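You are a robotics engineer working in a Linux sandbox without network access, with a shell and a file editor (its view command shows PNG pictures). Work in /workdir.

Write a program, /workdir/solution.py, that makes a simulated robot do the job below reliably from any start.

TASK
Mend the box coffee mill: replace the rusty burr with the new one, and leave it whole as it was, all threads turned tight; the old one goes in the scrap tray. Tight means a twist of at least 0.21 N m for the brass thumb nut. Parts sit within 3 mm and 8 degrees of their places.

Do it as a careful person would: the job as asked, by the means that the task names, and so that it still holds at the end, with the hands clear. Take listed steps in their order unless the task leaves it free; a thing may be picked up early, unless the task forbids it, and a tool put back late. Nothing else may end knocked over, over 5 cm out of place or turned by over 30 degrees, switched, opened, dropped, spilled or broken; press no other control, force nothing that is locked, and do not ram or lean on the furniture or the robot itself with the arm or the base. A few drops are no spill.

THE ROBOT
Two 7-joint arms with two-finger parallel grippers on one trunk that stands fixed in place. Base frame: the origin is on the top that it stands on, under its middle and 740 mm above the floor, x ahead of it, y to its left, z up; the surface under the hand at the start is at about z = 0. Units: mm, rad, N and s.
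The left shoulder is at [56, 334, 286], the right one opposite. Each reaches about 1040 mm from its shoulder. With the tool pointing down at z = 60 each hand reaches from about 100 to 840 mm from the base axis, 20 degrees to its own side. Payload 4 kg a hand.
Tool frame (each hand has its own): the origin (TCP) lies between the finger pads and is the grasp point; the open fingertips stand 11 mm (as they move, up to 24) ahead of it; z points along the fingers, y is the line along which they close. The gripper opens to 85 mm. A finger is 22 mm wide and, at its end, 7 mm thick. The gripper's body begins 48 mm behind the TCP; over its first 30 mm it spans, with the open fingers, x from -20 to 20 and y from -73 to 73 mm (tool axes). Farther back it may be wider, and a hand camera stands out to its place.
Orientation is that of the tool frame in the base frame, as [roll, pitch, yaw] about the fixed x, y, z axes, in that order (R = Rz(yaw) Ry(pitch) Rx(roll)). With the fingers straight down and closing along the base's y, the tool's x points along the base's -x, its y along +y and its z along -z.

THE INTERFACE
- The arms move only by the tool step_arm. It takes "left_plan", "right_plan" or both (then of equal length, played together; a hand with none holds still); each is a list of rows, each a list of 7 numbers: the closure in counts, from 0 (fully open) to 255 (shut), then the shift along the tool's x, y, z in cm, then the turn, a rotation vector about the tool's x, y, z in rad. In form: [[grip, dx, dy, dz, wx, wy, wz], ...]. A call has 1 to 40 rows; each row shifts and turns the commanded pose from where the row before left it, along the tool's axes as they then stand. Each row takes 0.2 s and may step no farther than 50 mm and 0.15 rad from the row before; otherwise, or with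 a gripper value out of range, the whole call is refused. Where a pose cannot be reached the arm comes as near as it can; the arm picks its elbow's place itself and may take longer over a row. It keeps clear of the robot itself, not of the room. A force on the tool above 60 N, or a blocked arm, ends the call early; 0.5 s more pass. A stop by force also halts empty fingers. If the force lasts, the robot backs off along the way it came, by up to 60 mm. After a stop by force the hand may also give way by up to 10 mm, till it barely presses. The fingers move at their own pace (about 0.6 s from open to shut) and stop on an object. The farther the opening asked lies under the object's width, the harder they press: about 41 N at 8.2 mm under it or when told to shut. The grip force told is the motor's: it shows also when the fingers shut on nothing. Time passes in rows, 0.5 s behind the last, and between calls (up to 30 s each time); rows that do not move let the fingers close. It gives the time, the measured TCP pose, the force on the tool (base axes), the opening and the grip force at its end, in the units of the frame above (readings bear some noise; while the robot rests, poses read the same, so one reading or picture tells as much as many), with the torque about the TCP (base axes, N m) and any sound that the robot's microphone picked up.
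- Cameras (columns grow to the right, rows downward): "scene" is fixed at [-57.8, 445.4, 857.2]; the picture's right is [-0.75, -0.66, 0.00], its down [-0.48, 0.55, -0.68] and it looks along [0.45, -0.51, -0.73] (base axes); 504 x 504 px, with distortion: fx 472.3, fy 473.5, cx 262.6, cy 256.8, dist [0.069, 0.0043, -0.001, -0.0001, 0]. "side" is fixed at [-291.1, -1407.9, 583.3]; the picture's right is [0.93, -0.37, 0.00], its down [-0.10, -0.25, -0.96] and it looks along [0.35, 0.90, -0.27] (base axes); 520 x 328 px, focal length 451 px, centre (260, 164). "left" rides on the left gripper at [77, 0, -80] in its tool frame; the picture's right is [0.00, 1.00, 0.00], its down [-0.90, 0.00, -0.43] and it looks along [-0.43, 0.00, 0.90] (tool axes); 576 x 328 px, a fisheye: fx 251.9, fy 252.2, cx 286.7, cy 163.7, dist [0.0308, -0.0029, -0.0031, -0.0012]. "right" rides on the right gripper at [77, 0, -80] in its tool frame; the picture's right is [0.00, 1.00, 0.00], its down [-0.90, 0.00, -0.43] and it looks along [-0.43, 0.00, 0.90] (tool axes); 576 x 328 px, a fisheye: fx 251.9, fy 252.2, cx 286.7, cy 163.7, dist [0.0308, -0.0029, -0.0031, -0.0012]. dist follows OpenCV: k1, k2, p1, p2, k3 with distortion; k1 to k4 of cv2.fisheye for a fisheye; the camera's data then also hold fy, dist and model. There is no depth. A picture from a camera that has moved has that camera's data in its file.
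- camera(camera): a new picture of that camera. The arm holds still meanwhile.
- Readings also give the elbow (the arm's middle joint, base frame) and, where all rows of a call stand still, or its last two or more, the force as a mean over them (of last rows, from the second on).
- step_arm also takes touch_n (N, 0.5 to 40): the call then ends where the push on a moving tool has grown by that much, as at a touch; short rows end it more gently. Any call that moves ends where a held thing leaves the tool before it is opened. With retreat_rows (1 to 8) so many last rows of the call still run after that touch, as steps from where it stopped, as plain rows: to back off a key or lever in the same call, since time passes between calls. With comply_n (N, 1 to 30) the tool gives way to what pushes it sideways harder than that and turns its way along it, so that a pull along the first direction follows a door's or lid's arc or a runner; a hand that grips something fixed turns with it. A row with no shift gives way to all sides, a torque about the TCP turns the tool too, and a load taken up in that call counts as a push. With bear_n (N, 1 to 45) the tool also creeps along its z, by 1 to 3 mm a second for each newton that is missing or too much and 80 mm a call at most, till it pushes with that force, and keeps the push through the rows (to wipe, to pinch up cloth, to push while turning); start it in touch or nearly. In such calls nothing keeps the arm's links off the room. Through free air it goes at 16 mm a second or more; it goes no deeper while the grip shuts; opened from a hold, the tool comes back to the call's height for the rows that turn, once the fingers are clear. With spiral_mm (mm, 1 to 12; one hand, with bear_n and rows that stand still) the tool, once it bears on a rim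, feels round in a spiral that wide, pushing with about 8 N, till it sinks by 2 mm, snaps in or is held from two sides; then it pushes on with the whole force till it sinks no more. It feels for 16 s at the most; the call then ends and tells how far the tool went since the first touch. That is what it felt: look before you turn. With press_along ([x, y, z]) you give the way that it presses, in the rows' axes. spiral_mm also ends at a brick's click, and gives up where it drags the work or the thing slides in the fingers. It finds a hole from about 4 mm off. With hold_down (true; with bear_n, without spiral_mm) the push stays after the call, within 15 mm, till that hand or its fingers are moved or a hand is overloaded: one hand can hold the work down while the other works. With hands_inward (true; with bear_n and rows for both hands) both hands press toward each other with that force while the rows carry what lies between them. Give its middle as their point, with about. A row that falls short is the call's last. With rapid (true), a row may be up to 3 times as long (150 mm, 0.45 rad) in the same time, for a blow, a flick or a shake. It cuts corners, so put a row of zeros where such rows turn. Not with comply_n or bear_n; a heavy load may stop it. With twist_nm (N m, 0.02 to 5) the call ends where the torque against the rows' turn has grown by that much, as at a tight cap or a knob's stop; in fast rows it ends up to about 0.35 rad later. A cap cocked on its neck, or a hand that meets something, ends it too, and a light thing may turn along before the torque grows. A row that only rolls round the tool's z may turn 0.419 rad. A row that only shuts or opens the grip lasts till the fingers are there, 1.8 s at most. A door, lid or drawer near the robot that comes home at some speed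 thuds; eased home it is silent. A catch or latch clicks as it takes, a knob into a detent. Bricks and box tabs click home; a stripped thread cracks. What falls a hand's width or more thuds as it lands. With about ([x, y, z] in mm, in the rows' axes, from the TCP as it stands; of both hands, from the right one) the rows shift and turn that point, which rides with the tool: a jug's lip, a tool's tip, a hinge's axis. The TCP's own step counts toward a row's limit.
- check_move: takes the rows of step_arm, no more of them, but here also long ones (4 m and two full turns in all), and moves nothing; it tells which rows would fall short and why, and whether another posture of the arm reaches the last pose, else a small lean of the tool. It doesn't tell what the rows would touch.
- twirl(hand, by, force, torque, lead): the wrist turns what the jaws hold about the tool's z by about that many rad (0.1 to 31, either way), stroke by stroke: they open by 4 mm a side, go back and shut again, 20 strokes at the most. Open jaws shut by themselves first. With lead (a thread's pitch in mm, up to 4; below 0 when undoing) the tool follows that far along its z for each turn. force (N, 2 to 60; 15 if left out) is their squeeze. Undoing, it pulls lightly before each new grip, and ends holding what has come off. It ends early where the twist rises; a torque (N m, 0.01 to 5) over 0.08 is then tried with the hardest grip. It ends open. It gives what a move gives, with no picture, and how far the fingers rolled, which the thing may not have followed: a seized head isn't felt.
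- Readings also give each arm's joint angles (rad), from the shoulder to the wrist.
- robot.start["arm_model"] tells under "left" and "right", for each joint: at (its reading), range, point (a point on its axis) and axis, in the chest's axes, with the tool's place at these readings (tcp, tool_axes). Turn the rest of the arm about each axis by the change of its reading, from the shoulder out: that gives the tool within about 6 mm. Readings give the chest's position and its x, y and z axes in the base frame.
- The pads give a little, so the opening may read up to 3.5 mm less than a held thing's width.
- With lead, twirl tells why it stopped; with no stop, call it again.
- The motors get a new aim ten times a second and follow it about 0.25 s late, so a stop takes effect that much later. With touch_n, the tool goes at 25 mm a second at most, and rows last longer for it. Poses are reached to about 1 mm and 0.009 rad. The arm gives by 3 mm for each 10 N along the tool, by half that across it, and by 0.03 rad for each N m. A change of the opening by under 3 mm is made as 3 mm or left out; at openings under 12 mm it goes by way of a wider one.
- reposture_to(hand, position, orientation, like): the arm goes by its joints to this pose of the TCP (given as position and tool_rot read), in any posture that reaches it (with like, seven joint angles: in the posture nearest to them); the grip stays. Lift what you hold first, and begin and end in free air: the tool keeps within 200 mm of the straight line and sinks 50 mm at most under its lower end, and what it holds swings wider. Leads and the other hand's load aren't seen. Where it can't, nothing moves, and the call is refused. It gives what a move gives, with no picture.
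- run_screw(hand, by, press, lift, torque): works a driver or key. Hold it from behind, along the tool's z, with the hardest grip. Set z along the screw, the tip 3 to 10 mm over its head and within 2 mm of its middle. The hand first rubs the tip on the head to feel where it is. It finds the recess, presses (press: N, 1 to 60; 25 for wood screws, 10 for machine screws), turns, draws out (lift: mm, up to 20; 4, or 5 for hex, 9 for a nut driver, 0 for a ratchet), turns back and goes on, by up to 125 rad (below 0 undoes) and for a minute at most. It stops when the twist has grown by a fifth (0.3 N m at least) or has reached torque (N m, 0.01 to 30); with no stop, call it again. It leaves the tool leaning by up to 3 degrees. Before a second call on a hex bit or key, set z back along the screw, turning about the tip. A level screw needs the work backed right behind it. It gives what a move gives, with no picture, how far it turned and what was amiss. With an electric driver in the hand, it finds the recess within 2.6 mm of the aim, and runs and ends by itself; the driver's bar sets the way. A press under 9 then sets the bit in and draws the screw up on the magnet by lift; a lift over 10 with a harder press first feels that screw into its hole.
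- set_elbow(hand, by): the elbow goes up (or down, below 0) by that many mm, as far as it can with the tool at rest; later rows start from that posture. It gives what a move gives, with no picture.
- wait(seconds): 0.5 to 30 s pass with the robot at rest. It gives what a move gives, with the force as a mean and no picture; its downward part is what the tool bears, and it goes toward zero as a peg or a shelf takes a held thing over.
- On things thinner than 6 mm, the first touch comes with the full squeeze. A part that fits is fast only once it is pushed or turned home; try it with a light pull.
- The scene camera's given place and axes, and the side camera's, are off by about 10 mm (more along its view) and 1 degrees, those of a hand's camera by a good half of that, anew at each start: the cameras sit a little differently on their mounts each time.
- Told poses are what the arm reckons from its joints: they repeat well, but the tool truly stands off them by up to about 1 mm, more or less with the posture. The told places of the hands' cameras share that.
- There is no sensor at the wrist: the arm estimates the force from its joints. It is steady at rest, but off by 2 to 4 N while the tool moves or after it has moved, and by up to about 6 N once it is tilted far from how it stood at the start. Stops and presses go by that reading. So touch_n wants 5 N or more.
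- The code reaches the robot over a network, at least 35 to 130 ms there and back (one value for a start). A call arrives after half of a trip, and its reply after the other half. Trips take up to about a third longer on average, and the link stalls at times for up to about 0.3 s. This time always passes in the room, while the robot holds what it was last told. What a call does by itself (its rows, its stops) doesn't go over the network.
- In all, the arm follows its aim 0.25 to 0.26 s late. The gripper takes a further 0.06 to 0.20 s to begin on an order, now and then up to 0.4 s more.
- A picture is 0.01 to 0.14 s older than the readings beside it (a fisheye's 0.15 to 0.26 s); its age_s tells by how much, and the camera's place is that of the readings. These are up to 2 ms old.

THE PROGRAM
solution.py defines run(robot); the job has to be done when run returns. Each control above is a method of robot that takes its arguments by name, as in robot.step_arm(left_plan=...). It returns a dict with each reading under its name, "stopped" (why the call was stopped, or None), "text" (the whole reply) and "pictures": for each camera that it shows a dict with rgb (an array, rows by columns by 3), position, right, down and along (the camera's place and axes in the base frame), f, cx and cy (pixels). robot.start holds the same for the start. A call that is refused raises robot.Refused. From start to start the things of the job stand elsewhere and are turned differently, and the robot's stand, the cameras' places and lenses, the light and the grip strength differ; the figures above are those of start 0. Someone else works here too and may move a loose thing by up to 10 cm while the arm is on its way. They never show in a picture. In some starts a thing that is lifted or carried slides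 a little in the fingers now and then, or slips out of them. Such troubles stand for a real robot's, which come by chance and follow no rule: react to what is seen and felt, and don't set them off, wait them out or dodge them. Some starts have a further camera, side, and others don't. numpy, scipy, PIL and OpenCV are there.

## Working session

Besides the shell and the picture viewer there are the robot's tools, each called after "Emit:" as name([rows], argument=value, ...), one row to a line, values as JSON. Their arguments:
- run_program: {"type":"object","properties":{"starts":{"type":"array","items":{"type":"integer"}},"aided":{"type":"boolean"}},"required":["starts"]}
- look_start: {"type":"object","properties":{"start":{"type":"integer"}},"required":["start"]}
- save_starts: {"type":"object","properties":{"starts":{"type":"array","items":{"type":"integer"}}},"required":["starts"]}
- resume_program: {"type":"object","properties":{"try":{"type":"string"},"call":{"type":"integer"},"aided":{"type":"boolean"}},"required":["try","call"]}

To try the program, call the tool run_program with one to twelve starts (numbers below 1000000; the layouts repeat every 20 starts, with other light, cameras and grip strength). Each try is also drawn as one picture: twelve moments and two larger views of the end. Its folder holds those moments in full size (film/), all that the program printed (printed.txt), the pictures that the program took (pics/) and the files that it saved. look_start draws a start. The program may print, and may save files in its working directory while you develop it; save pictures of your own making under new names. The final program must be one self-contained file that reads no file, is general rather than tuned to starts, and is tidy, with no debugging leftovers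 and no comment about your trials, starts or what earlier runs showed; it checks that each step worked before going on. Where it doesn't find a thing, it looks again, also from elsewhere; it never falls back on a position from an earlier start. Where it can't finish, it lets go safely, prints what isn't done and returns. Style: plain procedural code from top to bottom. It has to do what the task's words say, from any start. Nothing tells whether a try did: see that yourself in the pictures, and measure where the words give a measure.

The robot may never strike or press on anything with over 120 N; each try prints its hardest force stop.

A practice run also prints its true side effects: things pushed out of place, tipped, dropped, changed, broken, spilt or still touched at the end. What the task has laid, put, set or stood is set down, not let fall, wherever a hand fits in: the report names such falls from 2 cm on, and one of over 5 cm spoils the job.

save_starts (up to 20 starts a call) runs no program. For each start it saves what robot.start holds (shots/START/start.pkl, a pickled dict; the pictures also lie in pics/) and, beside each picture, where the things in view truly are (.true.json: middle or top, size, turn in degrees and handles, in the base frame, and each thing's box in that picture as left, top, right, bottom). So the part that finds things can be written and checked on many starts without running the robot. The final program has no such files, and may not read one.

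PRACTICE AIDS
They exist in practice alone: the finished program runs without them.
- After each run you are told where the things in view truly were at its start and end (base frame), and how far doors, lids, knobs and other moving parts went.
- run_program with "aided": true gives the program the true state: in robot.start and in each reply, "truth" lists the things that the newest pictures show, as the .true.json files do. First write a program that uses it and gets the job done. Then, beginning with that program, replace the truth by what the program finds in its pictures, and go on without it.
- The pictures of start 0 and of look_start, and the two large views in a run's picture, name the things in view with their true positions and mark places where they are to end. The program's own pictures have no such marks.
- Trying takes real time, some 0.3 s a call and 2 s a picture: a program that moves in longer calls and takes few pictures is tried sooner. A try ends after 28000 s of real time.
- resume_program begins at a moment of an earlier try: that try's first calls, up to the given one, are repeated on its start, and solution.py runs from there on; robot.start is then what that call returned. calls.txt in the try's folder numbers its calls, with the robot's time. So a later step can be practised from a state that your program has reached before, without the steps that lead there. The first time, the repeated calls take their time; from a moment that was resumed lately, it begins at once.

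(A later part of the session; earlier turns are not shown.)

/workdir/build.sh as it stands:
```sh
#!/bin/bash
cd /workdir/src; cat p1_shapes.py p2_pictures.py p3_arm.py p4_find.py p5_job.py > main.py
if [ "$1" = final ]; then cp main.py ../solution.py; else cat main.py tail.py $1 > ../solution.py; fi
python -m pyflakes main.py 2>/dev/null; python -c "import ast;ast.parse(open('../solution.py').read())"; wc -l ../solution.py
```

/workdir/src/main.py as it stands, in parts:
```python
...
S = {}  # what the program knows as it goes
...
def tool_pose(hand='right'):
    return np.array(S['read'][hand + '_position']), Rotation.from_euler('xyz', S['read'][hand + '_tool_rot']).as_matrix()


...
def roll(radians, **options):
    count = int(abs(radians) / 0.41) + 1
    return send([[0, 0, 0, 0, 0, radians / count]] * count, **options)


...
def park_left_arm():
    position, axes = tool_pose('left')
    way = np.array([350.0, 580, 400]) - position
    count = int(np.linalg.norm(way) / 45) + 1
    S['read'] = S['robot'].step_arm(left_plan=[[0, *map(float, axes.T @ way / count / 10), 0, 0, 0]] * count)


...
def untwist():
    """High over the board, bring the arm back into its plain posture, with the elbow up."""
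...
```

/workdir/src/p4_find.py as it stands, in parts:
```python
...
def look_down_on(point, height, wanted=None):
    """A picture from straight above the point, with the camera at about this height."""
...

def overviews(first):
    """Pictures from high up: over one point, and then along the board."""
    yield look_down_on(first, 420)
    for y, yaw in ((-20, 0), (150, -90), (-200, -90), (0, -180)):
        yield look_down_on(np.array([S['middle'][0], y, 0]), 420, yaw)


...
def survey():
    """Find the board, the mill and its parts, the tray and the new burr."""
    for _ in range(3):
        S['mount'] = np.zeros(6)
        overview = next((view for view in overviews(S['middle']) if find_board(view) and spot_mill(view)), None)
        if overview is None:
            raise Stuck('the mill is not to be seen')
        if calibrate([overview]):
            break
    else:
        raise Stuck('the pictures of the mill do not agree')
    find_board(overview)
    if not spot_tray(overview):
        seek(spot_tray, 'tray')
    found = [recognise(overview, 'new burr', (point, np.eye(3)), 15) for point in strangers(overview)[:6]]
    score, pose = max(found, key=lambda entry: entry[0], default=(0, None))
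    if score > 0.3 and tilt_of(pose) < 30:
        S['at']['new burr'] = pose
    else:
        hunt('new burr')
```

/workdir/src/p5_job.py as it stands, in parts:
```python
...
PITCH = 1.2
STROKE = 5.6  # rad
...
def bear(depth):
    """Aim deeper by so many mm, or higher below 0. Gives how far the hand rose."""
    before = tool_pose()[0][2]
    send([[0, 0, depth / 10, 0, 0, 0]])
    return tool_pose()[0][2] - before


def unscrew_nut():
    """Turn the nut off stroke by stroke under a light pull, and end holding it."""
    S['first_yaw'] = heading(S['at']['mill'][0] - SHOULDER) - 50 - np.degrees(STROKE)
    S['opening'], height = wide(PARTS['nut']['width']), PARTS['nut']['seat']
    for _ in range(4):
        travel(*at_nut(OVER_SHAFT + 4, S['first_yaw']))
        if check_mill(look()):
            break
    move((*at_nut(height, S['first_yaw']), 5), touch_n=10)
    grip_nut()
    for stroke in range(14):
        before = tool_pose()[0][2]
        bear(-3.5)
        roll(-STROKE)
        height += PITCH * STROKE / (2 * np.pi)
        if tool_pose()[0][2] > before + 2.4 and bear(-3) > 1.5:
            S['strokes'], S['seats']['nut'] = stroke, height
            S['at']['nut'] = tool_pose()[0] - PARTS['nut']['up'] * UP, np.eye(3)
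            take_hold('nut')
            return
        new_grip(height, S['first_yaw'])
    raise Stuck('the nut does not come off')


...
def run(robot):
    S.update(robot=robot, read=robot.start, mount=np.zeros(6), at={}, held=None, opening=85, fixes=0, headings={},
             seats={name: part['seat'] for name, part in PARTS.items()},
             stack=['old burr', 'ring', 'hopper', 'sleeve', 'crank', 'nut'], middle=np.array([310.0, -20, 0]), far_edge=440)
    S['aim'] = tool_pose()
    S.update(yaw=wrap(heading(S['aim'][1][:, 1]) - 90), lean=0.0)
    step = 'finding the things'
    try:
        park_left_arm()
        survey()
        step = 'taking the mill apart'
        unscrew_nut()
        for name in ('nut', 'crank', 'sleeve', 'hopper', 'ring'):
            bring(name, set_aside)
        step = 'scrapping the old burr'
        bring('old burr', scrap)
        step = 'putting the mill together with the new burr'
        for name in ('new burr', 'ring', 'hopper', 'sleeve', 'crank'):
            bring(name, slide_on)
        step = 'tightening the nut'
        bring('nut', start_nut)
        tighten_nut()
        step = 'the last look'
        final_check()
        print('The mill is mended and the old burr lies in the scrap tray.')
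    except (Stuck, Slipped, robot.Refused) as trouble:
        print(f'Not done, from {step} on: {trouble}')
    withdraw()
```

View /tmp/a.png

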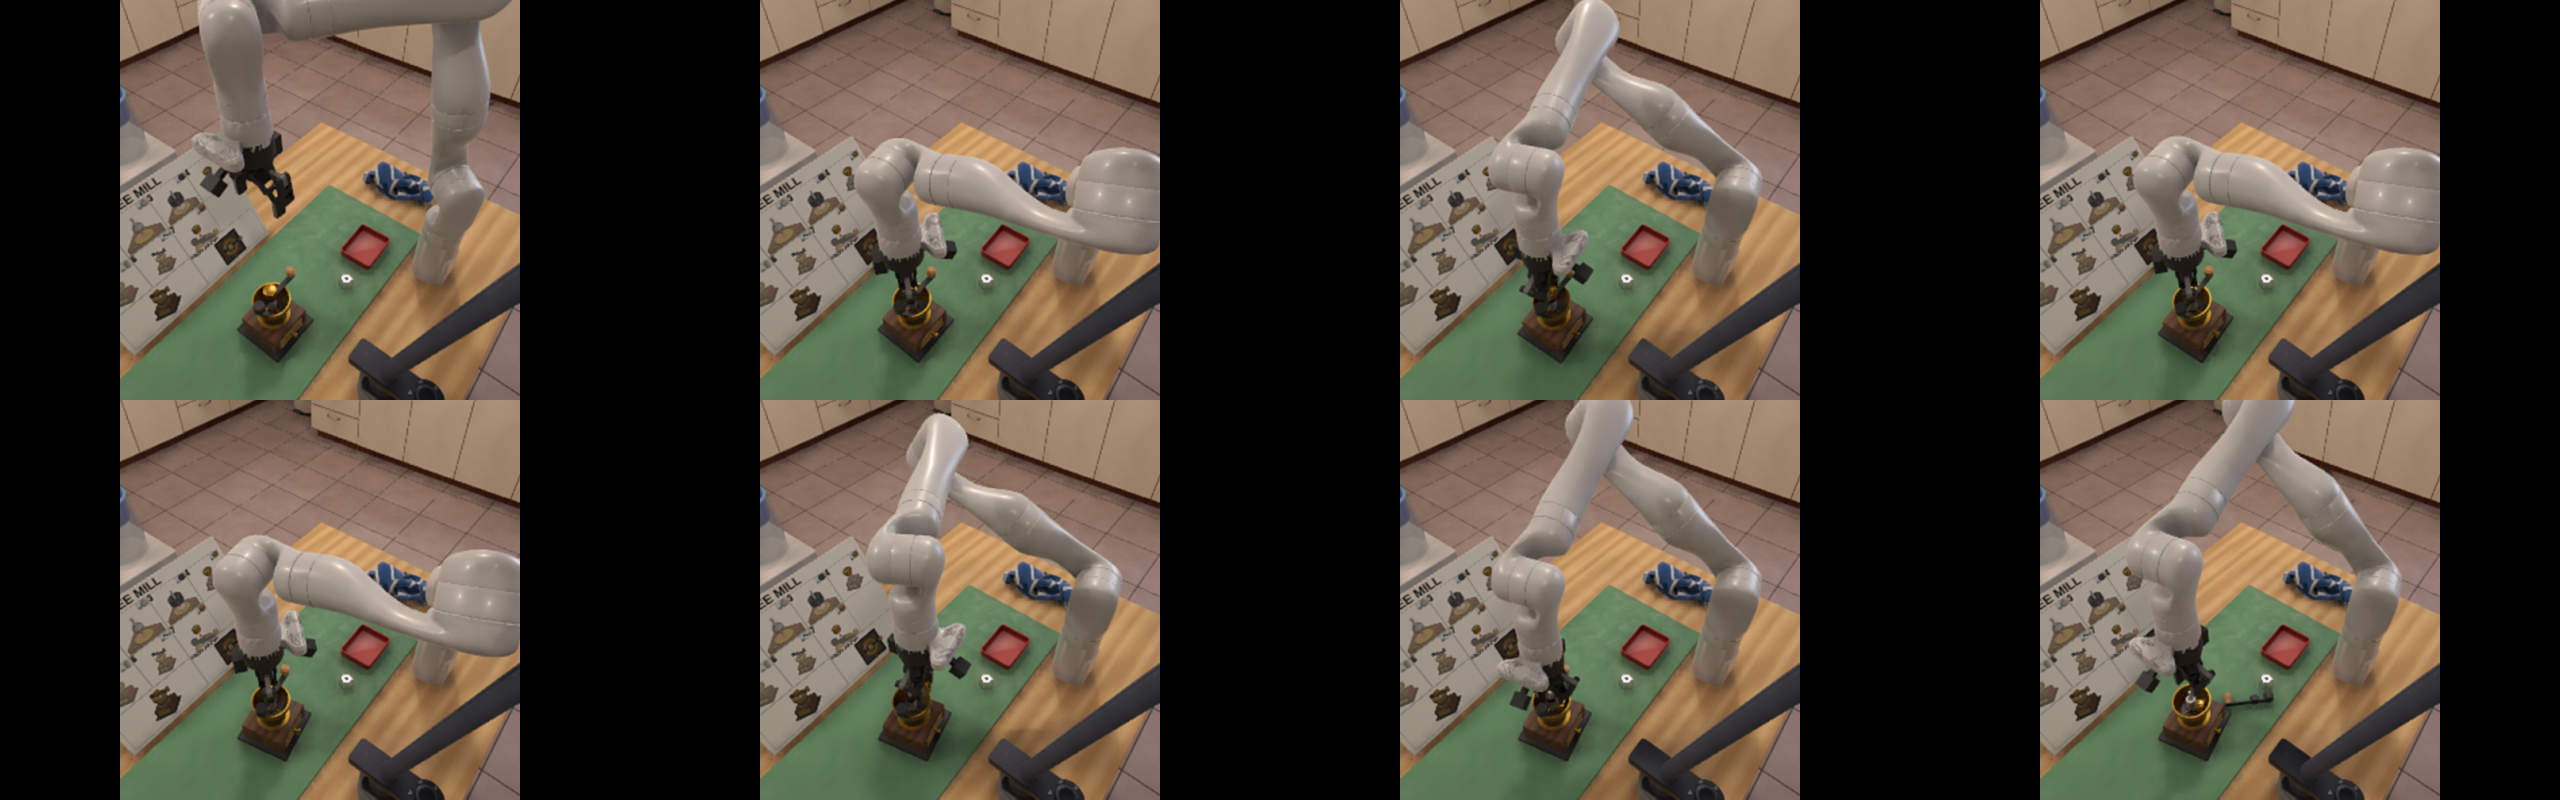

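```bash
cd /workdir && python - <<'E'
import re
def sub(f,a,b):
    s=open(f).read(); assert s.count(a)==1,(f,a,s.count(a)); open(f,'w').write(s.replace(a,b))
p='src/p5_job.py'
sub(p,"SHOULDER) - 50 - np.degrees(STROKE)","SHOULDER) - 30 - np.degrees(STROKE)")
sub(p,"""        bear(-3.5)
        roll(-STROKE)
        height += PITCH * STROKE / (2 * np.pi)
        if tool_pose()[0][2] > before + 2.4 and bear(-3) > 1.5:
""","""        bear(-3.5 if stroke else 3.5)  # while the nut is tight, bearing down keeps the mill from turning along
        roll(-STROKE)
        height += PITCH * STROKE / (2 * np.pi)
        if tool_pose()[0][2] > before + 2.4 and tool_pose()[0][2] + bear(-3) > before + 4.3:
""")
sub(p,"        park_left_arm()\n","        park_left_arm()\n        untwist()\n")
p='src/p4_find.py'
sub(p,"""def overviews(first):
    \"\"\"Pictures from high up: over one point, and then along the board.\"\"\"
    yield look_down_on(first, 420)
""","""def overviews(first, yaw=None):
    \"\"\"Pictures from high up: over one point, and then along the board.\"\"\"
    yield look_down_on(first, 420, yaw)
""")
sub(p,"for view in overviews(S['middle']) if find_board","for view in overviews(S['middle'], 0) if find_board")
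E
./build.sh
```

```text
1381 ../solution.py
```

Emit:
run_program(starts=[1,3,5,9,11,12,14,15,16,17,19,6], aided=true)

```text
start 1: the program ran to its end; ended at 366 s after 209 calls; force stops 0; side effects: none; picture: runs/020_start1/film.png
truly, at the start (base frame, mm): new burr middle [208.0, -63.0, 20.0], turned 28.0 degrees; grinding ring middle [265.0, 180.0, 79.0], turned -90.0 degrees; brass hopper middle [265.0, 180.0, 110.0], turned -90.0 degrees; spacer sleeve middle [265.0, 180.0, 118.0], turned -90.0 degrees; crank handle middle [265.0, 166.0, 149.0], turned -90.0 degrees; brass thumb nut middle [265.0, 180.0, 157.0], turned -90.0 degrees; scrap tray inside top [305.0, -150.0, 12.0], turned -90.0 degrees; scrap tray middle [305.0, -150.0, 20.0], turned -90.0 degrees; box coffee mill leaflet middle [559.0, 199.0, 133.0], turned -90.0 degrees; box mill body middle [265.0, 180.0, 84.0], turned -90.0 degrees; box mill drawer middle [258.0, 180.0, 31.0], slid to 0.0 (shut 0.0, open 60.0); green board middle [285.0, 180.0, 4.0], turned -90.0 degrees; instant coffee jar lid middle [870.0, 370.0, 256.0], turned 180.0 degrees
truly, at the end (base frame, mm): new burr middle [208.0, -63.0, 20.0], turned 28.0 degrees; grinding ring middle [270.0, 353.0, 21.0], turned -89.0 degrees; brass hopper middle [330.0, -9.0, 26.0], turned -89.0 degrees; spacer sleeve middle [345.0, 81.0, 24.0], turned -89.0 degrees; crank handle middle [264.0, 24.0, 23.0], turned -119.0 degrees; brass thumb nut middle [210.0, 65.0, 17.0], turned -2.0 degrees; rusty burr middle [304.0, -152.0, 24.0], turned -79.0 degrees; scrap tray inside top [305.0, -150.0, 12.0], turned -90.0 degrees; scrap tray middle [305.0, -150.0, 20.0], turned -90.0 degrees; box mill body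 middle [265.0, 179.0, 84.0], turned -89.0 degrees; box mill drawer middle [258.0, 179.0, 31.0], slid to 0.0 (shut 0.0, open 60.0); green board middle [285.0, 180.0, 4.0], turned -90.0 degrees; blue napkin middle [284.0, -371.0, 25.0], its own corners [[300.0, -339.0, 1.0], [394.0, -379.0, 1.0], [316.0, -320.0, 36.0], [164.0, -352.0, 30.0]], 18% lying open
truly, parts that move: box mill drawer slides from 0 (shut) to 60 (open) mm: 0 at the start, 0 to 0 on the way, 0 at the end
[2|-1] > untwist 
[284|18] NOTE ["right hand out of reach, approached as far as the arm can: row 1 (row 1: the arm would meet the robot's body; short by 5.0 mm and 0.0 rad)"] [201.1, -62.6
[284|18] NOTE ["right hand out of reach, approached as far as the arm can: row 1 (row 1: the arm would meet the robot's body; short by 4.0 mm and 0.0 rad)"] [201.1, -62.6
[285|18] NOTE ["right hand out of reach, approached as far as the arm can: row 1 (row 1: the arm would meet the robot's body; short by 5.0 mm and 0.0 rad)"] [201.1, -62.6
[290|19] NOTE ["right hand out of reach, approached as far as the arm can: row 1 (row 1: the arm would meet the robot's body; short by 5.0 mm and 0.0 rad)"] [201.1, -62.6
[291|19] NOTE ["right hand out of reach, approached as far as the arm can: row 1 (row 1: the arm would meet the robot's body; short by 4.0 mm and 0.0 rad)"] [200.9, -62.6
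[292|19] NOTE ["right hand out of reach, approached as far as the arm can: row 1 (row 1: the arm would meet the robot's body; short by 5.0 mm and 0.0 rad)"] [200.9, -62.6
Not done, from putting the mill together with the new burr on: the new burr could not be taken
[366|29] end real 1055

start 3: the program ran to its end; ended at 576 s after 311 calls; force stops 0; side effects: none; picture: runs/020_start3/film.png
truly, at the start (base frame, mm): new burr middle [204.0, 53.0, 20.0], turned -123.0 degrees; grinding ring middle [265.0, 180.0, 79.0], turned -90.0 degrees; brass hopper middle [265.0, 180.0, 110.0], turned -90.0 degrees; spacer sleeve middle [265.0, 180.0, 118.0], turned -90.0 degrees; crank handle middle [265.0, 166.0, 149.0], turned -90.0 degrees; brass thumb nut middle [265.0, 180.0, 157.0], turned -90.0 degrees; scrap tray inside top [227.0, -93.0, 12.0], turned 70.0 degrees; box coffee mill leaflet middle [554.0, 159.0, 133.0], turned -91.0 degrees; box mill body middle [265.0, 180.0, 84.0], turned -90.0 degrees; box mill drawer middle [258.0, 180.0, 31.0], slid to 0.0 (shut 0.0, open 60.0); green board middle [285.0, 180.0, 4.0], turned -90.0 degrees; scrap tray middle [227.0, -93.0, 20.0], turned 70.0 degrees
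truly, at the end (base frame, mm): new burr middle [265.0, 181.0, 78.0], turned -134.0 degrees; grinding ring middle [265.0, 181.0, 79.0], turned -90.0 degrees; brass hopper middle [265.0, 180.0, 110.0], turned -90.0 degrees; spacer sleeve middle [266.0, 180.0, 118.0], turned -109.0 degrees; crank handle middle [265.0, 167.0, 148.0], turned -92.0 degrees; brass thumb nut middle [265.0, 180.0, 156.0], turned 98.0 degrees; rusty burr middle [227.0, -93.0, 24.0], turned -90.0 degrees; scrap tray inside top [227.0, -93.0, 12.0], turned 70.0 degrees; scrap tray middle [227.0, -93.0, 20.0], turned 70.0 degrees; blue napkin middle [284.0, -371.0, 25.0], its own corners [[300.0, -339.0, 1.0], [394.0, -379.0, 1.0], [316.0, -320.0, 36.0], [164.0, -352.0, 30.0]], 18% lying open; box mill body middle [265.0, 180.0, 84.0], turned -90.0 degrees; box mill drawer middle [258.0, 180.0, 31.0], slid to 0.0 (shut 0.0, open 60.0); green board middle [285.0, 180.0, 4.0], turned -90.0 degrees
truly, parts that move: box mill drawer slides from 0 (shut) to 60 (open) mm: 0 at the start, 0 to 0 on the way, 0 at the end
[1|-1] > untwist 
[254|15] NOTE ['stopped in row 8 (right hand): the held thing left the tool; the commanded pose is now the measured one'] [269.5, 173.7, 130.1] 27.6 [-0.4, 0.8, -1.5]
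The old burr slipped out of the fingers.
[256|15] > hunt old burr
[387|34] NOTE ['the right tool went since the first touch: [0.4, -0.8, -56.1]', 'stopped in row 2 (right hand): it sank and bears again, or is held from two sides; the co
[0.07, 0.03, -0.01, 0.0, -0.04, -0.03]
[-0.11, -0.11, -0.11, -0.11, -0.11, -0.11]
The nut takes a twist of 0.11 N m.
The mill is mended and the old burr lies in the scrap tray.
[576|44] end real 1562

start 5: the program ran to its end; ended at 570 s after 298 calls; force stops 0; side effects: none; picture: runs/020_start5/film.png
truly, at the start (base frame, mm): new burr middle [255.0, -85.0, 20.0], turned -90.0 degrees; grinding ring middle [315.0, 130.0, 79.0], turned -90.0 degrees; brass hopper middle [315.0, 130.0, 110.0], turned -90.0 degrees; spacer sleeve middle [315.0, 130.0, 118.0], turned -90.0 degrees; crank handle middle [315.0, 116.0, 149.0], turned -90.0 degrees; brass thumb nut middle [315.0, 130.0, 157.0], turned -90.0 degrees; scrap tray inside top [355.0, -200.0, 12.0], turned -90.0 degrees; box coffee mill leaflet middle [600.0, 130.0, 133.0], turned -90.0 degrees; scrap tray middle [355.0, -200.0, 20.0], turned -90.0 degrees; box mill body middle [315.0, 130.0, 84.0], turned -90.0 degrees; box mill drawer middle [308.0, 130.0, 31.0], slid to 0.0 (shut 0.0, open 60.0); green board middle [335.0, 130.0, 4.0], turned -90.0 degrees
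truly, at the end (base frame, mm): new burr middle [314.0, 130.0, 78.0], turned -90.0 degrees; grinding ring middle [315.0, 129.0, 79.0], turned -85.0 degrees; brass hopper middle [315.0, 129.0, 110.0], turned -89.0 degrees; spacer sleeve middle [315.0, 130.0, 118.0], turned -90.0 degrees; crank handle middle [314.0, 116.0, 148.0], turned -89.0 degrees; brass thumb nut middle [314.0, 129.0, 156.0], turned 77.0 degrees; rusty burr middle [354.0, -202.0, 24.0], turned -80.0 degrees; scrap tray inside top [355.0, -200.0, 12.0], turned -90.0 degrees; scrap tray middle [355.0, -200.0, 20.0], turned -90.0 degrees; blue napkin middle [334.0, -421.0, 25.0], its own corners [[350.0, -389.0, 1.0], [444.0, -429.0, 1.0], [366.0, -370.0, 36.0], [214.0, -402.0, 30.0]], 18% lying open; box mill body middle [314.0, 129.0, 84.0], turned -89.0 degrees; box mill drawer middle [307.0, 129.0, 31.0], slid to 0.0 (shut 0.0, open 60.0); green board middle [335.0, 130.0, 4.0], turned -90.0 degrees
truly, parts that move: box mill drawer slides from 0 (shut) to 60 (open) mm: 0 at the start, 0 to 0 on the way, 0 at the end
[4|-1] > untwist 
[29|4] > seek tray
[303|21] NOTE ['the right tool went since the first touch: [0.3, -2.0, -79.4]'] [318.7, 121.4, 103.6] 36.9 [-0.2, 2.5, 0.3]
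[0.26, 0.17, 0.11, 0.14, 0.1, 0.05]
[-0.06, -0.06, -0.07, -0.06, -0.06, -0.06]
The nut takes a twist of 0.20 N m.
The mill is mended and the old burr lies in the scrap tray.
[570|43] end real 1526

start 9: the program ran to its end; ended at 586 s after 297 calls; force stops 0; side effects: none; picture: runs/020_start9/film.png
truly, at the start (base frame, mm): new burr middle [191.0, 29.0, 20.0], turned -14.0 degrees; grinding ring middle [265.0, 180.0, 79.0], turned -90.0 degrees; brass hopper middle [265.0, 180.0, 110.0], turned -90.0 degrees; spacer sleeve middle [265.0, 180.0, 118.0], turned -90.0 degrees; crank handle middle [265.0, 166.0, 149.0], turned -90.0 degrees; brass thumb nut middle [265.0, 180.0, 157.0], turned -90.0 degrees; scrap tray inside top [305.0, -150.0, 12.0], turned -90.0 degrees; box coffee mill leaflet middle [557.0, 175.0, 133.0], turned -88.0 degrees; scrap tray middle [305.0, -150.0, 20.0], turned -90.0 degrees; box mill body middle [265.0, 180.0, 84.0], turned -90.0 degrees; box mill drawer middle [258.0, 180.0, 31.0], slid to 0.0 (shut 0.0, open 60.0); green board middle [285.0, 180.0, 4.0], turned -90.0 degrees; instant coffee jar lid middle [870.0, 370.0, 256.0], turned 180.0 degrees
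truly, at the end (base frame, mm): new burr middle [266.0, 181.0, 78.0], turned -35.0 degrees; grinding ring middle [266.0, 181.0, 79.0], turned -79.0 degrees; brass hopper middle [266.0, 181.0, 110.0], turned -89.0 degrees; spacer sleeve middle [266.0, 181.0, 118.0], turned -89.0 degrees; crank handle middle [266.0, 167.0, 149.0], turned -90.0 degrees; brass thumb nut middle [266.0, 181.0, 156.0], turned 108.0 degrees; rusty burr middle [305.0, -151.0, 24.0], turned -80.0 degrees; scrap tray inside top [305.0, -149.0, 12.0], turned -90.0 degrees; scrap tray middle [305.0, -149.0, 20.0], turned -90.0 degrees; blue napkin middle [284.0, -371.0, 25.0], its own corners [[300.0, -339.0, 1.0], [394.0, -379.0, 1.0], [316.0, -320.0, 36.0], [164.0, -352.0, 30.0]], 18% lying open; box mill body middle [266.0, 181.0, 84.0], turned -89.0 degrees; box mill drawer middle [259.0, 181.0, 31.0], slid to 0.0 (shut 0.0, open 60.0); green board middle [285.0, 180.0, 4.0], turned -90.0 degrees
truly, parts that move: box mill drawer slides from 0 (shut) to 60 (open) mm: 0 at the start, 0 to 0 on the way, 0 at the end
[2|-1] > untwist 
[0.33, 0.3, 0.26, 0.28, 0.24, 0.26]
[0.15, 0.18, 0.16, 0.16, 0.17, 0.16]
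The nut takes a twist of 0.11 N m.
The mill is mended and the old burr lies in the scrap tray.
[586|42] end real 1646

start 11: the program ran to its end; ended at 581 s after 295 calls; force stops 0; side effects: none; picture: runs/020_start11/film.png
truly, at the start (base frame, mm): new burr middle [202.0, -157.0, 20.0], turned -64.0 degrees; grinding ring middle [265.0, 30.0, 79.0], turned -90.0 degrees; brass hopper middle [265.0, 30.0, 110.0], turned -90.0 degrees; spacer sleeve middle [265.0, 30.0, 118.0], turned -90.0 degrees; crank handle middle [265.0, 16.0, 149.0], turned -90.0 degrees; brass thumb nut middle [265.0, 30.0, 157.0], turned -90.0 degrees; rusty burr middle [265.0, 30.0, 78.0], turned -90.0 degrees; scrap tray inside top [222.0, -272.0, 12.0], turned 92.0 degrees; box coffee mill leaflet middle [559.0, 50.0, 133.0], turned -90.0 degrees; box mill body middle [265.0, 30.0, 84.0], turned -90.0 degrees; box mill drawer middle [258.0, 30.0, 31.0], slid to 0.0 (shut 0.0, open 60.0); green board middle [285.0, 30.0, 4.0], turned -90.0 degrees; blue napkin middle [284.0, -521.0, 25.0], its own corners [[300.0, -489.0, 1.0], [394.0, -529.0, 1.0], [316.0, -470.0, 36.0], [164.0, -502.0, 30.0]], 18% lying open
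truly, at the end (base frame, mm): new burr middle [265.0, 32.0, 78.0], turned -95.0 degrees; grinding ring middle [265.0, 32.0, 79.0], turned -109.0 degrees; brass hopper middle [265.0, 32.0, 110.0], turned -89.0 degrees; spacer sleeve middle [265.0, 32.0, 118.0], turned -90.0 degrees; crank handle middle [265.0, 18.0, 149.0], turned -90.0 degrees; brass thumb nut middle [265.0, 31.0, 156.0], turned 60.0 degrees; rusty burr middle [223.0, -270.0, 24.0], turned -79.0 degrees; scrap tray inside top [222.0, -272.0, 12.0], turned 92.0 degrees; scrap tray middle [222.0, -272.0, 20.0], turned 92.0 degrees; blue napkin middle [284.0, -521.0, 25.0], its own corners [[300.0, -489.0, 1.0], [394.0, -529.0, 1.0], [316.0, -470.0, 36.0], [164.0, -502.0, 30.0]], 18% lying open; box mill body middle [265.0, 31.0, 84.0], turned -89.0 degrees; box mill drawer middle [258.0, 31.0, 31.0], slid to 0.0 (shut 0.0, open 60.0); green board middle [285.0, 30.0, 4.0], turned -90.0 degrees
truly, parts that move: box mill drawer slides from 0 (shut) to 60 (open) mm: 0 at the start, 0 to 0 on the way, 0 at the end
[5|-1] > untwist 
[0.29, 0.25, 0.22, 0.2, 0.08, 0.06]
[0.11, 0.13, 0.12, 0.11, 0.12, 0.11]
The nut takes a twist of 0.07 N m.
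The mill is mended and the old burr lies in the scrap tray.
[581|42] end real 1656

start 12: the program ran to its end; ended at 571 s after 291 calls; force stops 0; side effects: none; picture: runs/020_start12/film.png
truly, at the start (base frame, mm): new burr middle [183.0, -49.0, 20.0], turned -168.0 degrees; grinding ring middle [265.0, 230.0, 79.0], turned -90.0 degrees; brass hopper middle [265.0, 230.0, 110.0], turned -90.0 degrees; spacer sleeve middle [265.0, 230.0, 118.0], turned -90.0 degrees; crank handle middle [265.0, 216.0, 149.0], turned -90.0 degrees; brass thumb nut middle [265.0, 230.0, 157.0], turned -90.0 degrees; scrap tray inside top [305.0, -100.0, 12.0], turned -90.0 degrees; scrap tray middle [305.0, -100.0, 20.0], turned -90.0 degrees; box coffee mill leaflet middle [562.0, 213.0, 133.0], turned -91.0 degrees; box mill body middle [265.0, 230.0, 84.0], turned -90.0 degrees
truly, at the end (base frame, mm): new burr middle [265.0, 230.0, 78.0], turned 170.0 degrees; grinding ring middle [266.0, 230.0, 79.0], turned -80.0 degrees; brass hopper middle [266.0, 230.0, 110.0], turned -90.0 degrees; spacer sleeve middle [265.0, 230.0, 118.0], turned -89.0 degrees; crank handle middle [265.0, 216.0, 149.0], turned -91.0 degrees; brass thumb nut middle [265.0, 230.0, 156.0], turned 27.0 degrees; rusty burr middle [306.0, -101.0, 24.0], turned -80.0 degrees; scrap tray inside top [305.0, -100.0, 12.0], turned -90.0 degrees; scrap tray middle [305.0, -100.0, 20.0], turned -90.0 degrees; blue napkin middle [284.0, -321.0, 25.0], its own corners [[300.0, -289.0, 1.0], [394.0, -329.0, 1.0], [316.0, -270.0, 36.0], [164.0, -302.0, 30.0]], 18% lying open; box mill body middle [265.0, 230.0, 84.0], turned -90.0 degrees; box mill drawer middle [258.0,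 230.0, 31.0], slid to 0.0 (shut 0.0, open 60.0); green board middle [285.0, 230.0, 4.0], turned -90.0 degrees
truly, parts that move: box mill drawer slides from 0 (shut) to 60 (open) mm: 0 at the start, 0 to 0 on the way, 0 at the end
[2|-1] > untwist 
[0.23, 0.11, 0.09, 0.08, 0.06, 0.03]
[0.1, 0.1, 0.1, 0.1, 0.11, 0.1]
The nut takes a twist of -0.00 N m.
The mill is mended and the old burr lies in the scrap tray.
[571|42] end real 1556

start 14: the program ran to its end; ended at 553 s after 304 calls; force stops 0; side effects: none; picture: runs/020_start14/film.png
truly, at the start (base frame, mm): new burr middle [202.0, -86.0, 20.0], turned -19.0 degrees; grinding ring middle [265.0, 180.0, 79.0], turned -90.0 degrees; brass hopper middle [265.0, 180.0, 110.0], turned -90.0 degrees; spacer sleeve middle [265.0, 180.0, 118.0], turned -90.0 degrees; crank handle middle [265.0, 166.0, 149.0], turned -90.0 degrees; brass thumb nut middle [265.0, 180.0, 157.0], turned -90.0 degrees; scrap tray inside top [305.0, -150.0, 12.0], turned -90.0 degrees; scrap tray middle [305.0, -150.0, 20.0], turned -90.0 degrees; box coffee mill leaflet middle [556.0, 177.0, 133.0], turned -89.0 degrees; box mill body middle [265.0, 180.0, 84.0], turned -90.0 degrees; box mill drawer middle [258.0, 180.0, 31.0], slid to 0.0 (shut 0.0, open 60.0); green board middle [285.0, 180.0, 4.0], turned -90.0 degrees
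truly, at the end (base frame, mm): new burr middle [266.0, 180.0, 78.0], turned -29.0 degrees; grinding ring middle [266.0, 180.0, 79.0], turned -90.0 degrees; brass hopper middle [266.0, 180.0, 110.0], turned -90.0 degrees; spacer sleeve middle [266.0, 180.0, 118.0], turned -90.0 degrees; crank handle middle [266.0, 166.0, 149.0], turned -90.0 degrees; brass thumb nut middle [266.0, 180.0, 156.0], turned 86.0 degrees; rusty burr middle [307.0, -151.0, 24.0], turned -79.0 degrees; scrap tray inside top [305.0, -150.0, 12.0], turned -90.0 degrees; scrap tray middle [305.0, -150.0, 20.0], turned -90.0 degrees; blue napkin middle [284.0, -371.0, 25.0], its own corners [[300.0, -339.0, 1.0], [394.0, -379.0, 1.0], [316.0, -320.0, 36.0], [164.0, -352.0, 30.0]], 18% lying open; box mill body middle [266.0, 180.0, 84.0], turned -90.0 degrees; box mill drawer middle [259.0, 180.0, 31.0], slid to 0.0 (shut 0.0, open 60.0); green board middle [285.0, 180.0, 4.0], turned -90.0 degrees
truly, parts that move: box mill drawer slides from 0 (shut) to 60 (open) mm: 0 at the start, 0 to 0 on the way, 0 at the end
[3|-1] > untwist 
[0.41, 0.39, 0.37, 0.33, 0.28, 0.27]
[0.26, 0.24, 0.25, 0.25, 0.24, 0.25]
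The nut takes a twist of 0.09 N m.
The mill is mended and the old burr lies in the scrap tray.
[553|42] end real 1575

start 15: the program ran to its end; ended at 599 s after 307 calls; force stops 0; side effects: none; picture: runs/020_start15/film.png
truly, at the start (base frame, mm): new burr middle [237.0, 59.0, 20.0], turned -39.0 degrees; grinding ring middle [315.0, 230.0, 79.0], turned -90.0 degrees; brass hopper middle [315.0, 230.0, 110.0], turned -90.0 degrees; spacer sleeve middle [315.0, 230.0, 118.0], turned -90.0 degrees; crank handle middle [315.0, 216.0, 149.0], turned -90.0 degrees; brass thumb nut middle [315.0, 230.0, 157.0], turned -90.0 degrees; rusty burr middle [315.0, 230.0, 78.0], turned -90.0 degrees; scrap tray inside top [350.0, -16.0, 12.0], turned -145.0 degrees; scrap tray middle [350.0, -16.0, 20.0], turned -145.0 degrees; box mill body middle [315.0, 230.0, 84.0], turned -90.0 degrees; box mill drawer middle [308.0, 230.0, 31.0], slid to 0.0 (shut 0.0, open 60.0); green board middle [335.0, 230.0, 4.0], turned -90.0 degrees; box coffee mill leaflet middle [600.0, 230.0, 133.0], turned -90.0 degrees
truly, at the end (base frame, mm): new burr middle [316.0, 230.0, 78.0], turned -45.0 degrees; grinding ring middle [315.0, 230.0, 79.0], turned -92.0 degrees; brass hopper middle [315.0, 230.0, 110.0], turned -90.0 degrees; spacer sleeve middle [315.0, 229.0, 118.0], turned -90.0 degrees; crank handle middle [316.0, 216.0, 148.0], turned -90.0 degrees; brass thumb nut middle [316.0, 230.0, 156.0], turned 73.0 degrees; rusty burr middle [347.0, -16.0, 24.0], turned -90.0 degrees; scrap tray inside top [350.0, -16.0, 12.0], turned -145.0 degrees; scrap tray middle [350.0, -16.0, 20.0], turned -145.0 degrees; blue napkin middle [334.0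, -321.0, 25.0], its own corners [[350.0, -289.0, 1.0], [444.0, -329.0, 1.0], [366.0, -270.0, 36.0], [214.0, -302.0, 30.0]], 18% lying open; box mill body middle [316.0, 230.0, 84.0], turned -90.0 degrees; box mill drawer middle [309.0, 230.0, 31.0], slid to 0.0 (shut 0.0, open 60.0); green board middle [335.0, 230.0, 4.0], turned -90.0 degrees; box coffee mill leaflet middle [600.0, 230.0, 133.0], turned -90.0 degrees
truly, parts that move: box mill drawer slides from 0 (shut) to 60 (open) mm: 0 at the start, 0 to 0 on the way, 0 at the end
[1|-1] > untwist 
[305|20] NOTE ['the right tool went since the first touch: [1.1, -2.3, -79.3]'] [320.2, 222.0, 103.6] 35.6 [-0.8, -2.7, 0.4]
[422|38] NOTE ['stopped in row 6 (right hand): the held thing left the tool; the commanded pose is now the measured one'] [255.3, 122.4, 89.9] 18.4 [-0.2, 1.2, -0.7]
The nut slipped out of the fingers.
[423|38] > hunt nut
[0.11, 0.01, -0.05, 0.02, -0.07, -0.08]
[-0.26, -0.26, -0.26, -0.25, -0.26, -0.26]
The nut takes a twist of 0.25 N m.
The mill is mended and the old burr lies in the scrap tray.
[599|45] end real 1630

start 16: the program ran to its end; ended at 593 s after 283 calls; force stops 0; side effects: none; picture: runs/020_start16/film.png
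truly, at the start (base frame, mm): new burr middle [215.0, 103.0, 20.0], turned 62.0 degrees; grinding ring middle [265.0, 230.0, 79.0], turned -90.0 degrees; brass hopper middle [265.0, 230.0, 110.0], turned -90.0 degrees; spacer sleeve middle [265.0, 230.0, 118.0], turned -90.0 degrees; crank handle middle [265.0, 216.0, 149.0], turned -90.0 degrees; brass thumb nut middle [265.0, 230.0, 157.0], turned -90.0 degrees; rusty burr middle [265.0, 230.0, 78.0], turned -90.0 degrees; scrap tray inside top [305.0, -100.0, 12.0], turned -90.0 degrees; scrap tray middle [305.0, -100.0, 20.0], turned -90.0 degrees; box coffee mill leaflet middle [558.0, 231.0, 133.0], turned -88.0 degrees; box mill body middle [265.0, 230.0, 84.0], turned -90.0 degrees; box mill drawer middle [258.0, 230.0, 31.0], slid to 0.0 (shut 0.0, open 60.0); green board middle [285.0, 230.0, 4.0], turned -90.0 degrees; blue napkin middle [284.0, -321.0, 25.0], its own corners [[300.0, -289.0, 1.0], [394.0, -329.0, 1.0], [316.0, -270.0, 36.0], [164.0, -302.0, 30.0]], 18% lying open
truly, at the end (base frame, mm): new burr middle [264.0, 230.0, 78.0], turned -168.0 degrees; grinding ring middle [265.0, 230.0, 79.0], turned 129.0 degrees; brass hopper middle [264.0, 230.0, 110.0], turned -91.0 degrees; spacer sleeve middle [265.0, 230.0, 118.0], turned -121.0 degrees; crank handle middle [264.0, 216.0, 148.0], turned -91.0 degrees; brass thumb nut middle [264.0, 229.0, 156.0], turned -45.0 degrees; rusty burr middle [306.0, -100.0, 24.0], turned -80.0 degrees; scrap tray inside top [305.0, -100.0, 12.0], turned -90.0 degrees; scrap tray middle [305.0, -100.0, 20.0], turned -90.0 degrees; blue napkin middle [284.0, -321.0, 25.0], its own corners [[300.0, -289.0, 1.0], [394.0, -329.0, 1.0], [316.0, -270.0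, 36.0], [164.0, -302.0, 30.0]], 18% lying open; box mill body middle [264.0, 229.0, 84.0], turned -91.0 degrees; box mill drawer middle [257.0, 229.0, 31.0], slid to 0.0 (shut 0.0, open 60.0); green board middle [285.0, 230.0, 4.0], turned -90.0 degrees
truly, parts that move: box mill drawer slides from 0 (shut) to 60 (open) mm: 0 at the start, 0 to 0 on the way, 0 at the end
[1|-1] > untwist 
[0.76, 0.61, 0.56, 0.43, 0.45, 0.47]
[0.19, 0.2, 0.19, 0.2, 0.19, 0.2]
The nut takes a twist of 0.35 N m.
The mill is mended and the old burr lies in the scrap tray.
[593|42] end real 1586

start 17: the program ran to its end; ended at 454 s after 227 calls; force stops 0; side effects: none; picture: runs/020_start17/film.png
truly, at the start (base frame, mm): new burr middle [265.0, -178.0, 20.0], turned 34.0 degrees; grinding ring middle [315.0, 80.0, 79.0], turned -90.0 degrees; brass hopper middle [315.0, 80.0, 110.0], turned -90.0 degrees; spacer sleeve middle [315.0, 80.0, 118.0], turned -90.0 degrees; crank handle middle [315.0, 66.0, 149.0], turned -90.0 degrees; brass thumb nut middle [315.0, 80.0, 157.0], turned -90.0 degrees; scrap tray inside top [355.0, -250.0, 12.0], turned -90.0 degrees; box coffee mill leaflet middle [612.0, 115.0, 133.0], turned -90.0 degrees; box mill body middle [315.0, 80.0, 84.0], turned -90.0 degrees; box mill drawer middle [308.0, 80.0, 31.0], slid to 0.0 (shut 0.0, open 60.0); green board middle [335.0, 80.0, 4.0], turned -90.0 degrees; scrap tray middle [355.0, -250.0, 20.0], turned -90.0 degrees; blue napkin middle [334.0, -471.0, 25.0], its own corners [[350.0, -439.0, 1.0], [444.0, -479.0, 1.0], [366.0, -420.0, 36.0], [214.0, -452.0, 30.0]], 18% lying open
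truly, at the end (base frame, mm): new burr middle [315.0, 80.0, 78.0], turned 22.0 degrees; grinding ring middle [316.0, 80.0, 79.0], turned -89.0 degrees; brass hopper middle [316.0, 80.0, 110.0], turned -89.0 degrees; spacer sleeve middle [316.0, 80.0, 118.0], turned -88.0 degrees; crank handle middle [317.0, 66.0, 148.0], turned -89.0 degrees; brass thumb nut middle [52.0, -266.0, 14.0], turned -113.0 degrees; rusty burr middle [355.0, -252.0, 24.0], turned -79.0 degrees; scrap tray inside top [355.0, -250.0, 12.0], turned -90.0 degrees; box mill body middle [316.0, 80.0, 84.0], turned -89.0 degrees; box mill drawer middle [309.0, 79.0, 31.0], slid to 0.0 (shut 0.0, open 60.0); green board middle [335.0, 80.0, 4.0], turned -90.0 degrees; scrap tray middle [355.0, -250.0, 20.0], turned -90.0 degrees; box coffee mill leaflet middle [612.0, 115.0, 133.0], turned -90.0 degrees
truly, parts that move: box mill drawer slides from 0 (shut) to 60 (open) mm: 0 at the start, 0 to 0 on the way, 0 at the end
[3|-1] > untwist 
[28|4] > seek tray
[317|21] NOTE ['the right tool went since the first touch: [0.1, -2.2, -79.6]'] [319.7, 73.2, 104.4] 36.3 [1.0, 0.7, -1.6]
[434|40] NOTE ['stopped in row 13 (right hand): the held thing left the tool; the commanded pose is now the measured one'] [299.8, 58.9, 207.8] 18.3 [-0.8, -1.1, -1.1]
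The nut slipped out of the fingers.
[435|40] > hunt nut
Not done, from tightening the nut on: the nut is not to be seen
[454|45] end real 1311

start 19: the program ran to its end; ended at 569 s after 302 calls; force stops 0; side effects: none; picture: runs/020_start19/film.png
truly, at the start (base frame, mm): new burr middle [237.0, -236.0, 20.0], turned 17.0 degrees; grinding ring middle [315.0, 30.0, 79.0], turned -90.0 degrees; brass hopper middle [315.0, 30.0, 110.0], turned -90.0 degrees; spacer sleeve middle [315.0, 30.0, 118.0], turned -90.0 degrees; crank handle middle [315.0, 16.0, 149.0], turned -90.0 degrees; brass thumb nut middle [315.0, 30.0, 157.0], turned -90.0 degrees; scrap tray inside top [355.0, -300.0, 12.0], turned -90.0 degrees; box mill body middle [315.0, 30.0, 84.0], turned -90.0 degrees; box mill drawer middle [308.0, 30.0, 31.0], slid to 0.0 (shut 0.0, open 60.0); green board middle [335.0, 30.0, 4.0], turned -90.0 degrees; box coffee mill leaflet middle [609.0, 65.0, 133.0], turned -88.0 degrees; scrap tray middle [355.0, -300.0, 20.0], turned -90.0 degrees
truly, at the end (base frame, mm): new burr middle [312.0, 31.0, 78.0], turned 15.0 degrees; grinding ring middle [313.0, 31.0, 79.0], turned -91.0 degrees; brass hopper middle [312.0, 31.0, 110.0], turned -91.0 degrees; spacer sleeve middle [312.0, 31.0, 118.0], turned -90.0 degrees; crank handle middle [312.0, 18.0, 149.0], turned -90.0 degrees; brass thumb nut middle [312.0, 31.0, 157.0], turned 94.0 degrees; rusty burr middle [358.0, -299.0, 24.0], turned -79.0 degrees; scrap tray inside top [356.0, -300.0, 12.0], turned -90.0 degrees; scrap tray middle [356.0, -300.0, 20.0], turned -90.0 degrees; blue napkin middle [334.0, -521.0, 25.0], its own corners [[350.0, -489.0, 1.0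], [444.0, -529.0, 1.0], [366.0, -470.0, 36.0], [214.0, -502.0, 30.0]], 18% lying open; box mill body middle [312.0, 31.0, 84.0], turned -90.0 degrees; box mill drawer middle [305.0, 31.0, 31.0], slid to 0.0 (shut 0.0, open 60.0); green board middle [336.0, 30.0, 4.0], turned -90.0 degrees
truly, parts that move: box mill drawer slides from 0 (shut) to 60 (open) mm: 0 at the start, 0 to 0 on the way, 0 at the end
[6|-1] > untwist 
[32|4] > seek tray
[356|29] NOTE ['the right tool went since the first touch: [-0.7, -0.6, -66.2]', 'stopped in row 2 (right hand): it sank and bears again, or is held from two sides; the c
[0.25, 0.2, 0.19, 0.19, 0.19, 0.19]
[0.13, 0.13, 0.12, 0.13, 0.13, 0.13]
The nut takes a twist of 0.07 N m.
The mill is mended and the old burr lies in the scrap tray.
[569|43] end real 1569

start 6: the program ran to its end; ended at 564 s after 293 calls; force stops 0; side effects: none; picture: runs/020_start6/film.png
truly, at the start (base frame, mm): new burr middle [206.0, -70.0, 20.0], turned 160.0 degrees; grinding ring middle [265.0, 180.0, 79.0], turned -90.0 degrees; brass hopper middle [265.0, 180.0, 110.0], turned -90.0 degrees; spacer sleeve middle [265.0, 180.0, 118.0], turned -90.0 degrees; crank handle middle [265.0, 166.0, 149.0], turned -90.0 degrees; brass thumb nut middle [265.0, 180.0, 157.0], turned -90.0 degrees; scrap tray inside top [305.0, -150.0, 12.0], turned -90.0 degrees; scrap tray middle [305.0, -150.0, 20.0], turned -90.0 degrees; box coffee mill leaflet middle [558.0, 231.0, 133.0], turned -90.0 degrees; box mill body middle [265.0, 180.0, 84.0], turned -90.0 degrees; box mill drawer middle [258.0, 180.0, 31.0], slid to 0.0 (shut 0.0, open 60.0); green board middle [285.0, 180.0, 4.0], turned -90.0 degrees
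truly, at the end (base frame, mm): new burr middle [267.0, 181.0, 78.0], turned 150.0 degrees; grinding ring middle [268.0, 181.0, 79.0], turned -87.0 degrees; brass hopper middle [267.0, 180.0, 110.0], turned -88.0 degrees; spacer sleeve middle [267.0, 181.0, 118.0], turned -87.0 degrees; crank handle middle [268.0, 167.0, 149.0], turned -87.0 degrees; brass thumb nut middle [267.0, 181.0, 156.0], turned 79.0 degrees; rusty burr middle [302.0, -150.0, 24.0], turned -77.0 degrees; scrap tray inside top [305.0, -150.0, 12.0], turned -90.0 degrees; scrap tray middle [305.0, -150.0, 20.0], turned -90.0 degrees; blue napkin middle [284.0, -371.0, 25.0], its own corners [[300.0, -339.0, 1.0], [394.0, -379.0, 1.0], [316.0, -320.0, 36.0], [164.0, -352.0, 30.0]], 18% lying open; box mill body middle [267.0, 181.0, 84.0], turned -87.0 degrees; box mill drawer middle [260.0, 180.0, 31.0], slid to 0.0 (shut 0.0, open 60.0); green board middle [285.0, 180.0, 4.0], turned -90.0 degrees
truly, parts that move: box mill drawer slides from 0 (shut) to 60 (open) mm: 0 at the start, 0 to 0 on the way, 0 at the end
[2|-1] > untwist 
[0.14, 0.09, 0.13, 0.11, 0.05, 0.14]
[-0.05, -0.05, -0.05, -0.05, -0.06, -0.04]
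The nut takes a twist of 0.16 N m.
The mill is mended and the old burr lies in the scrap tray.
[564|42] end real 1532
```

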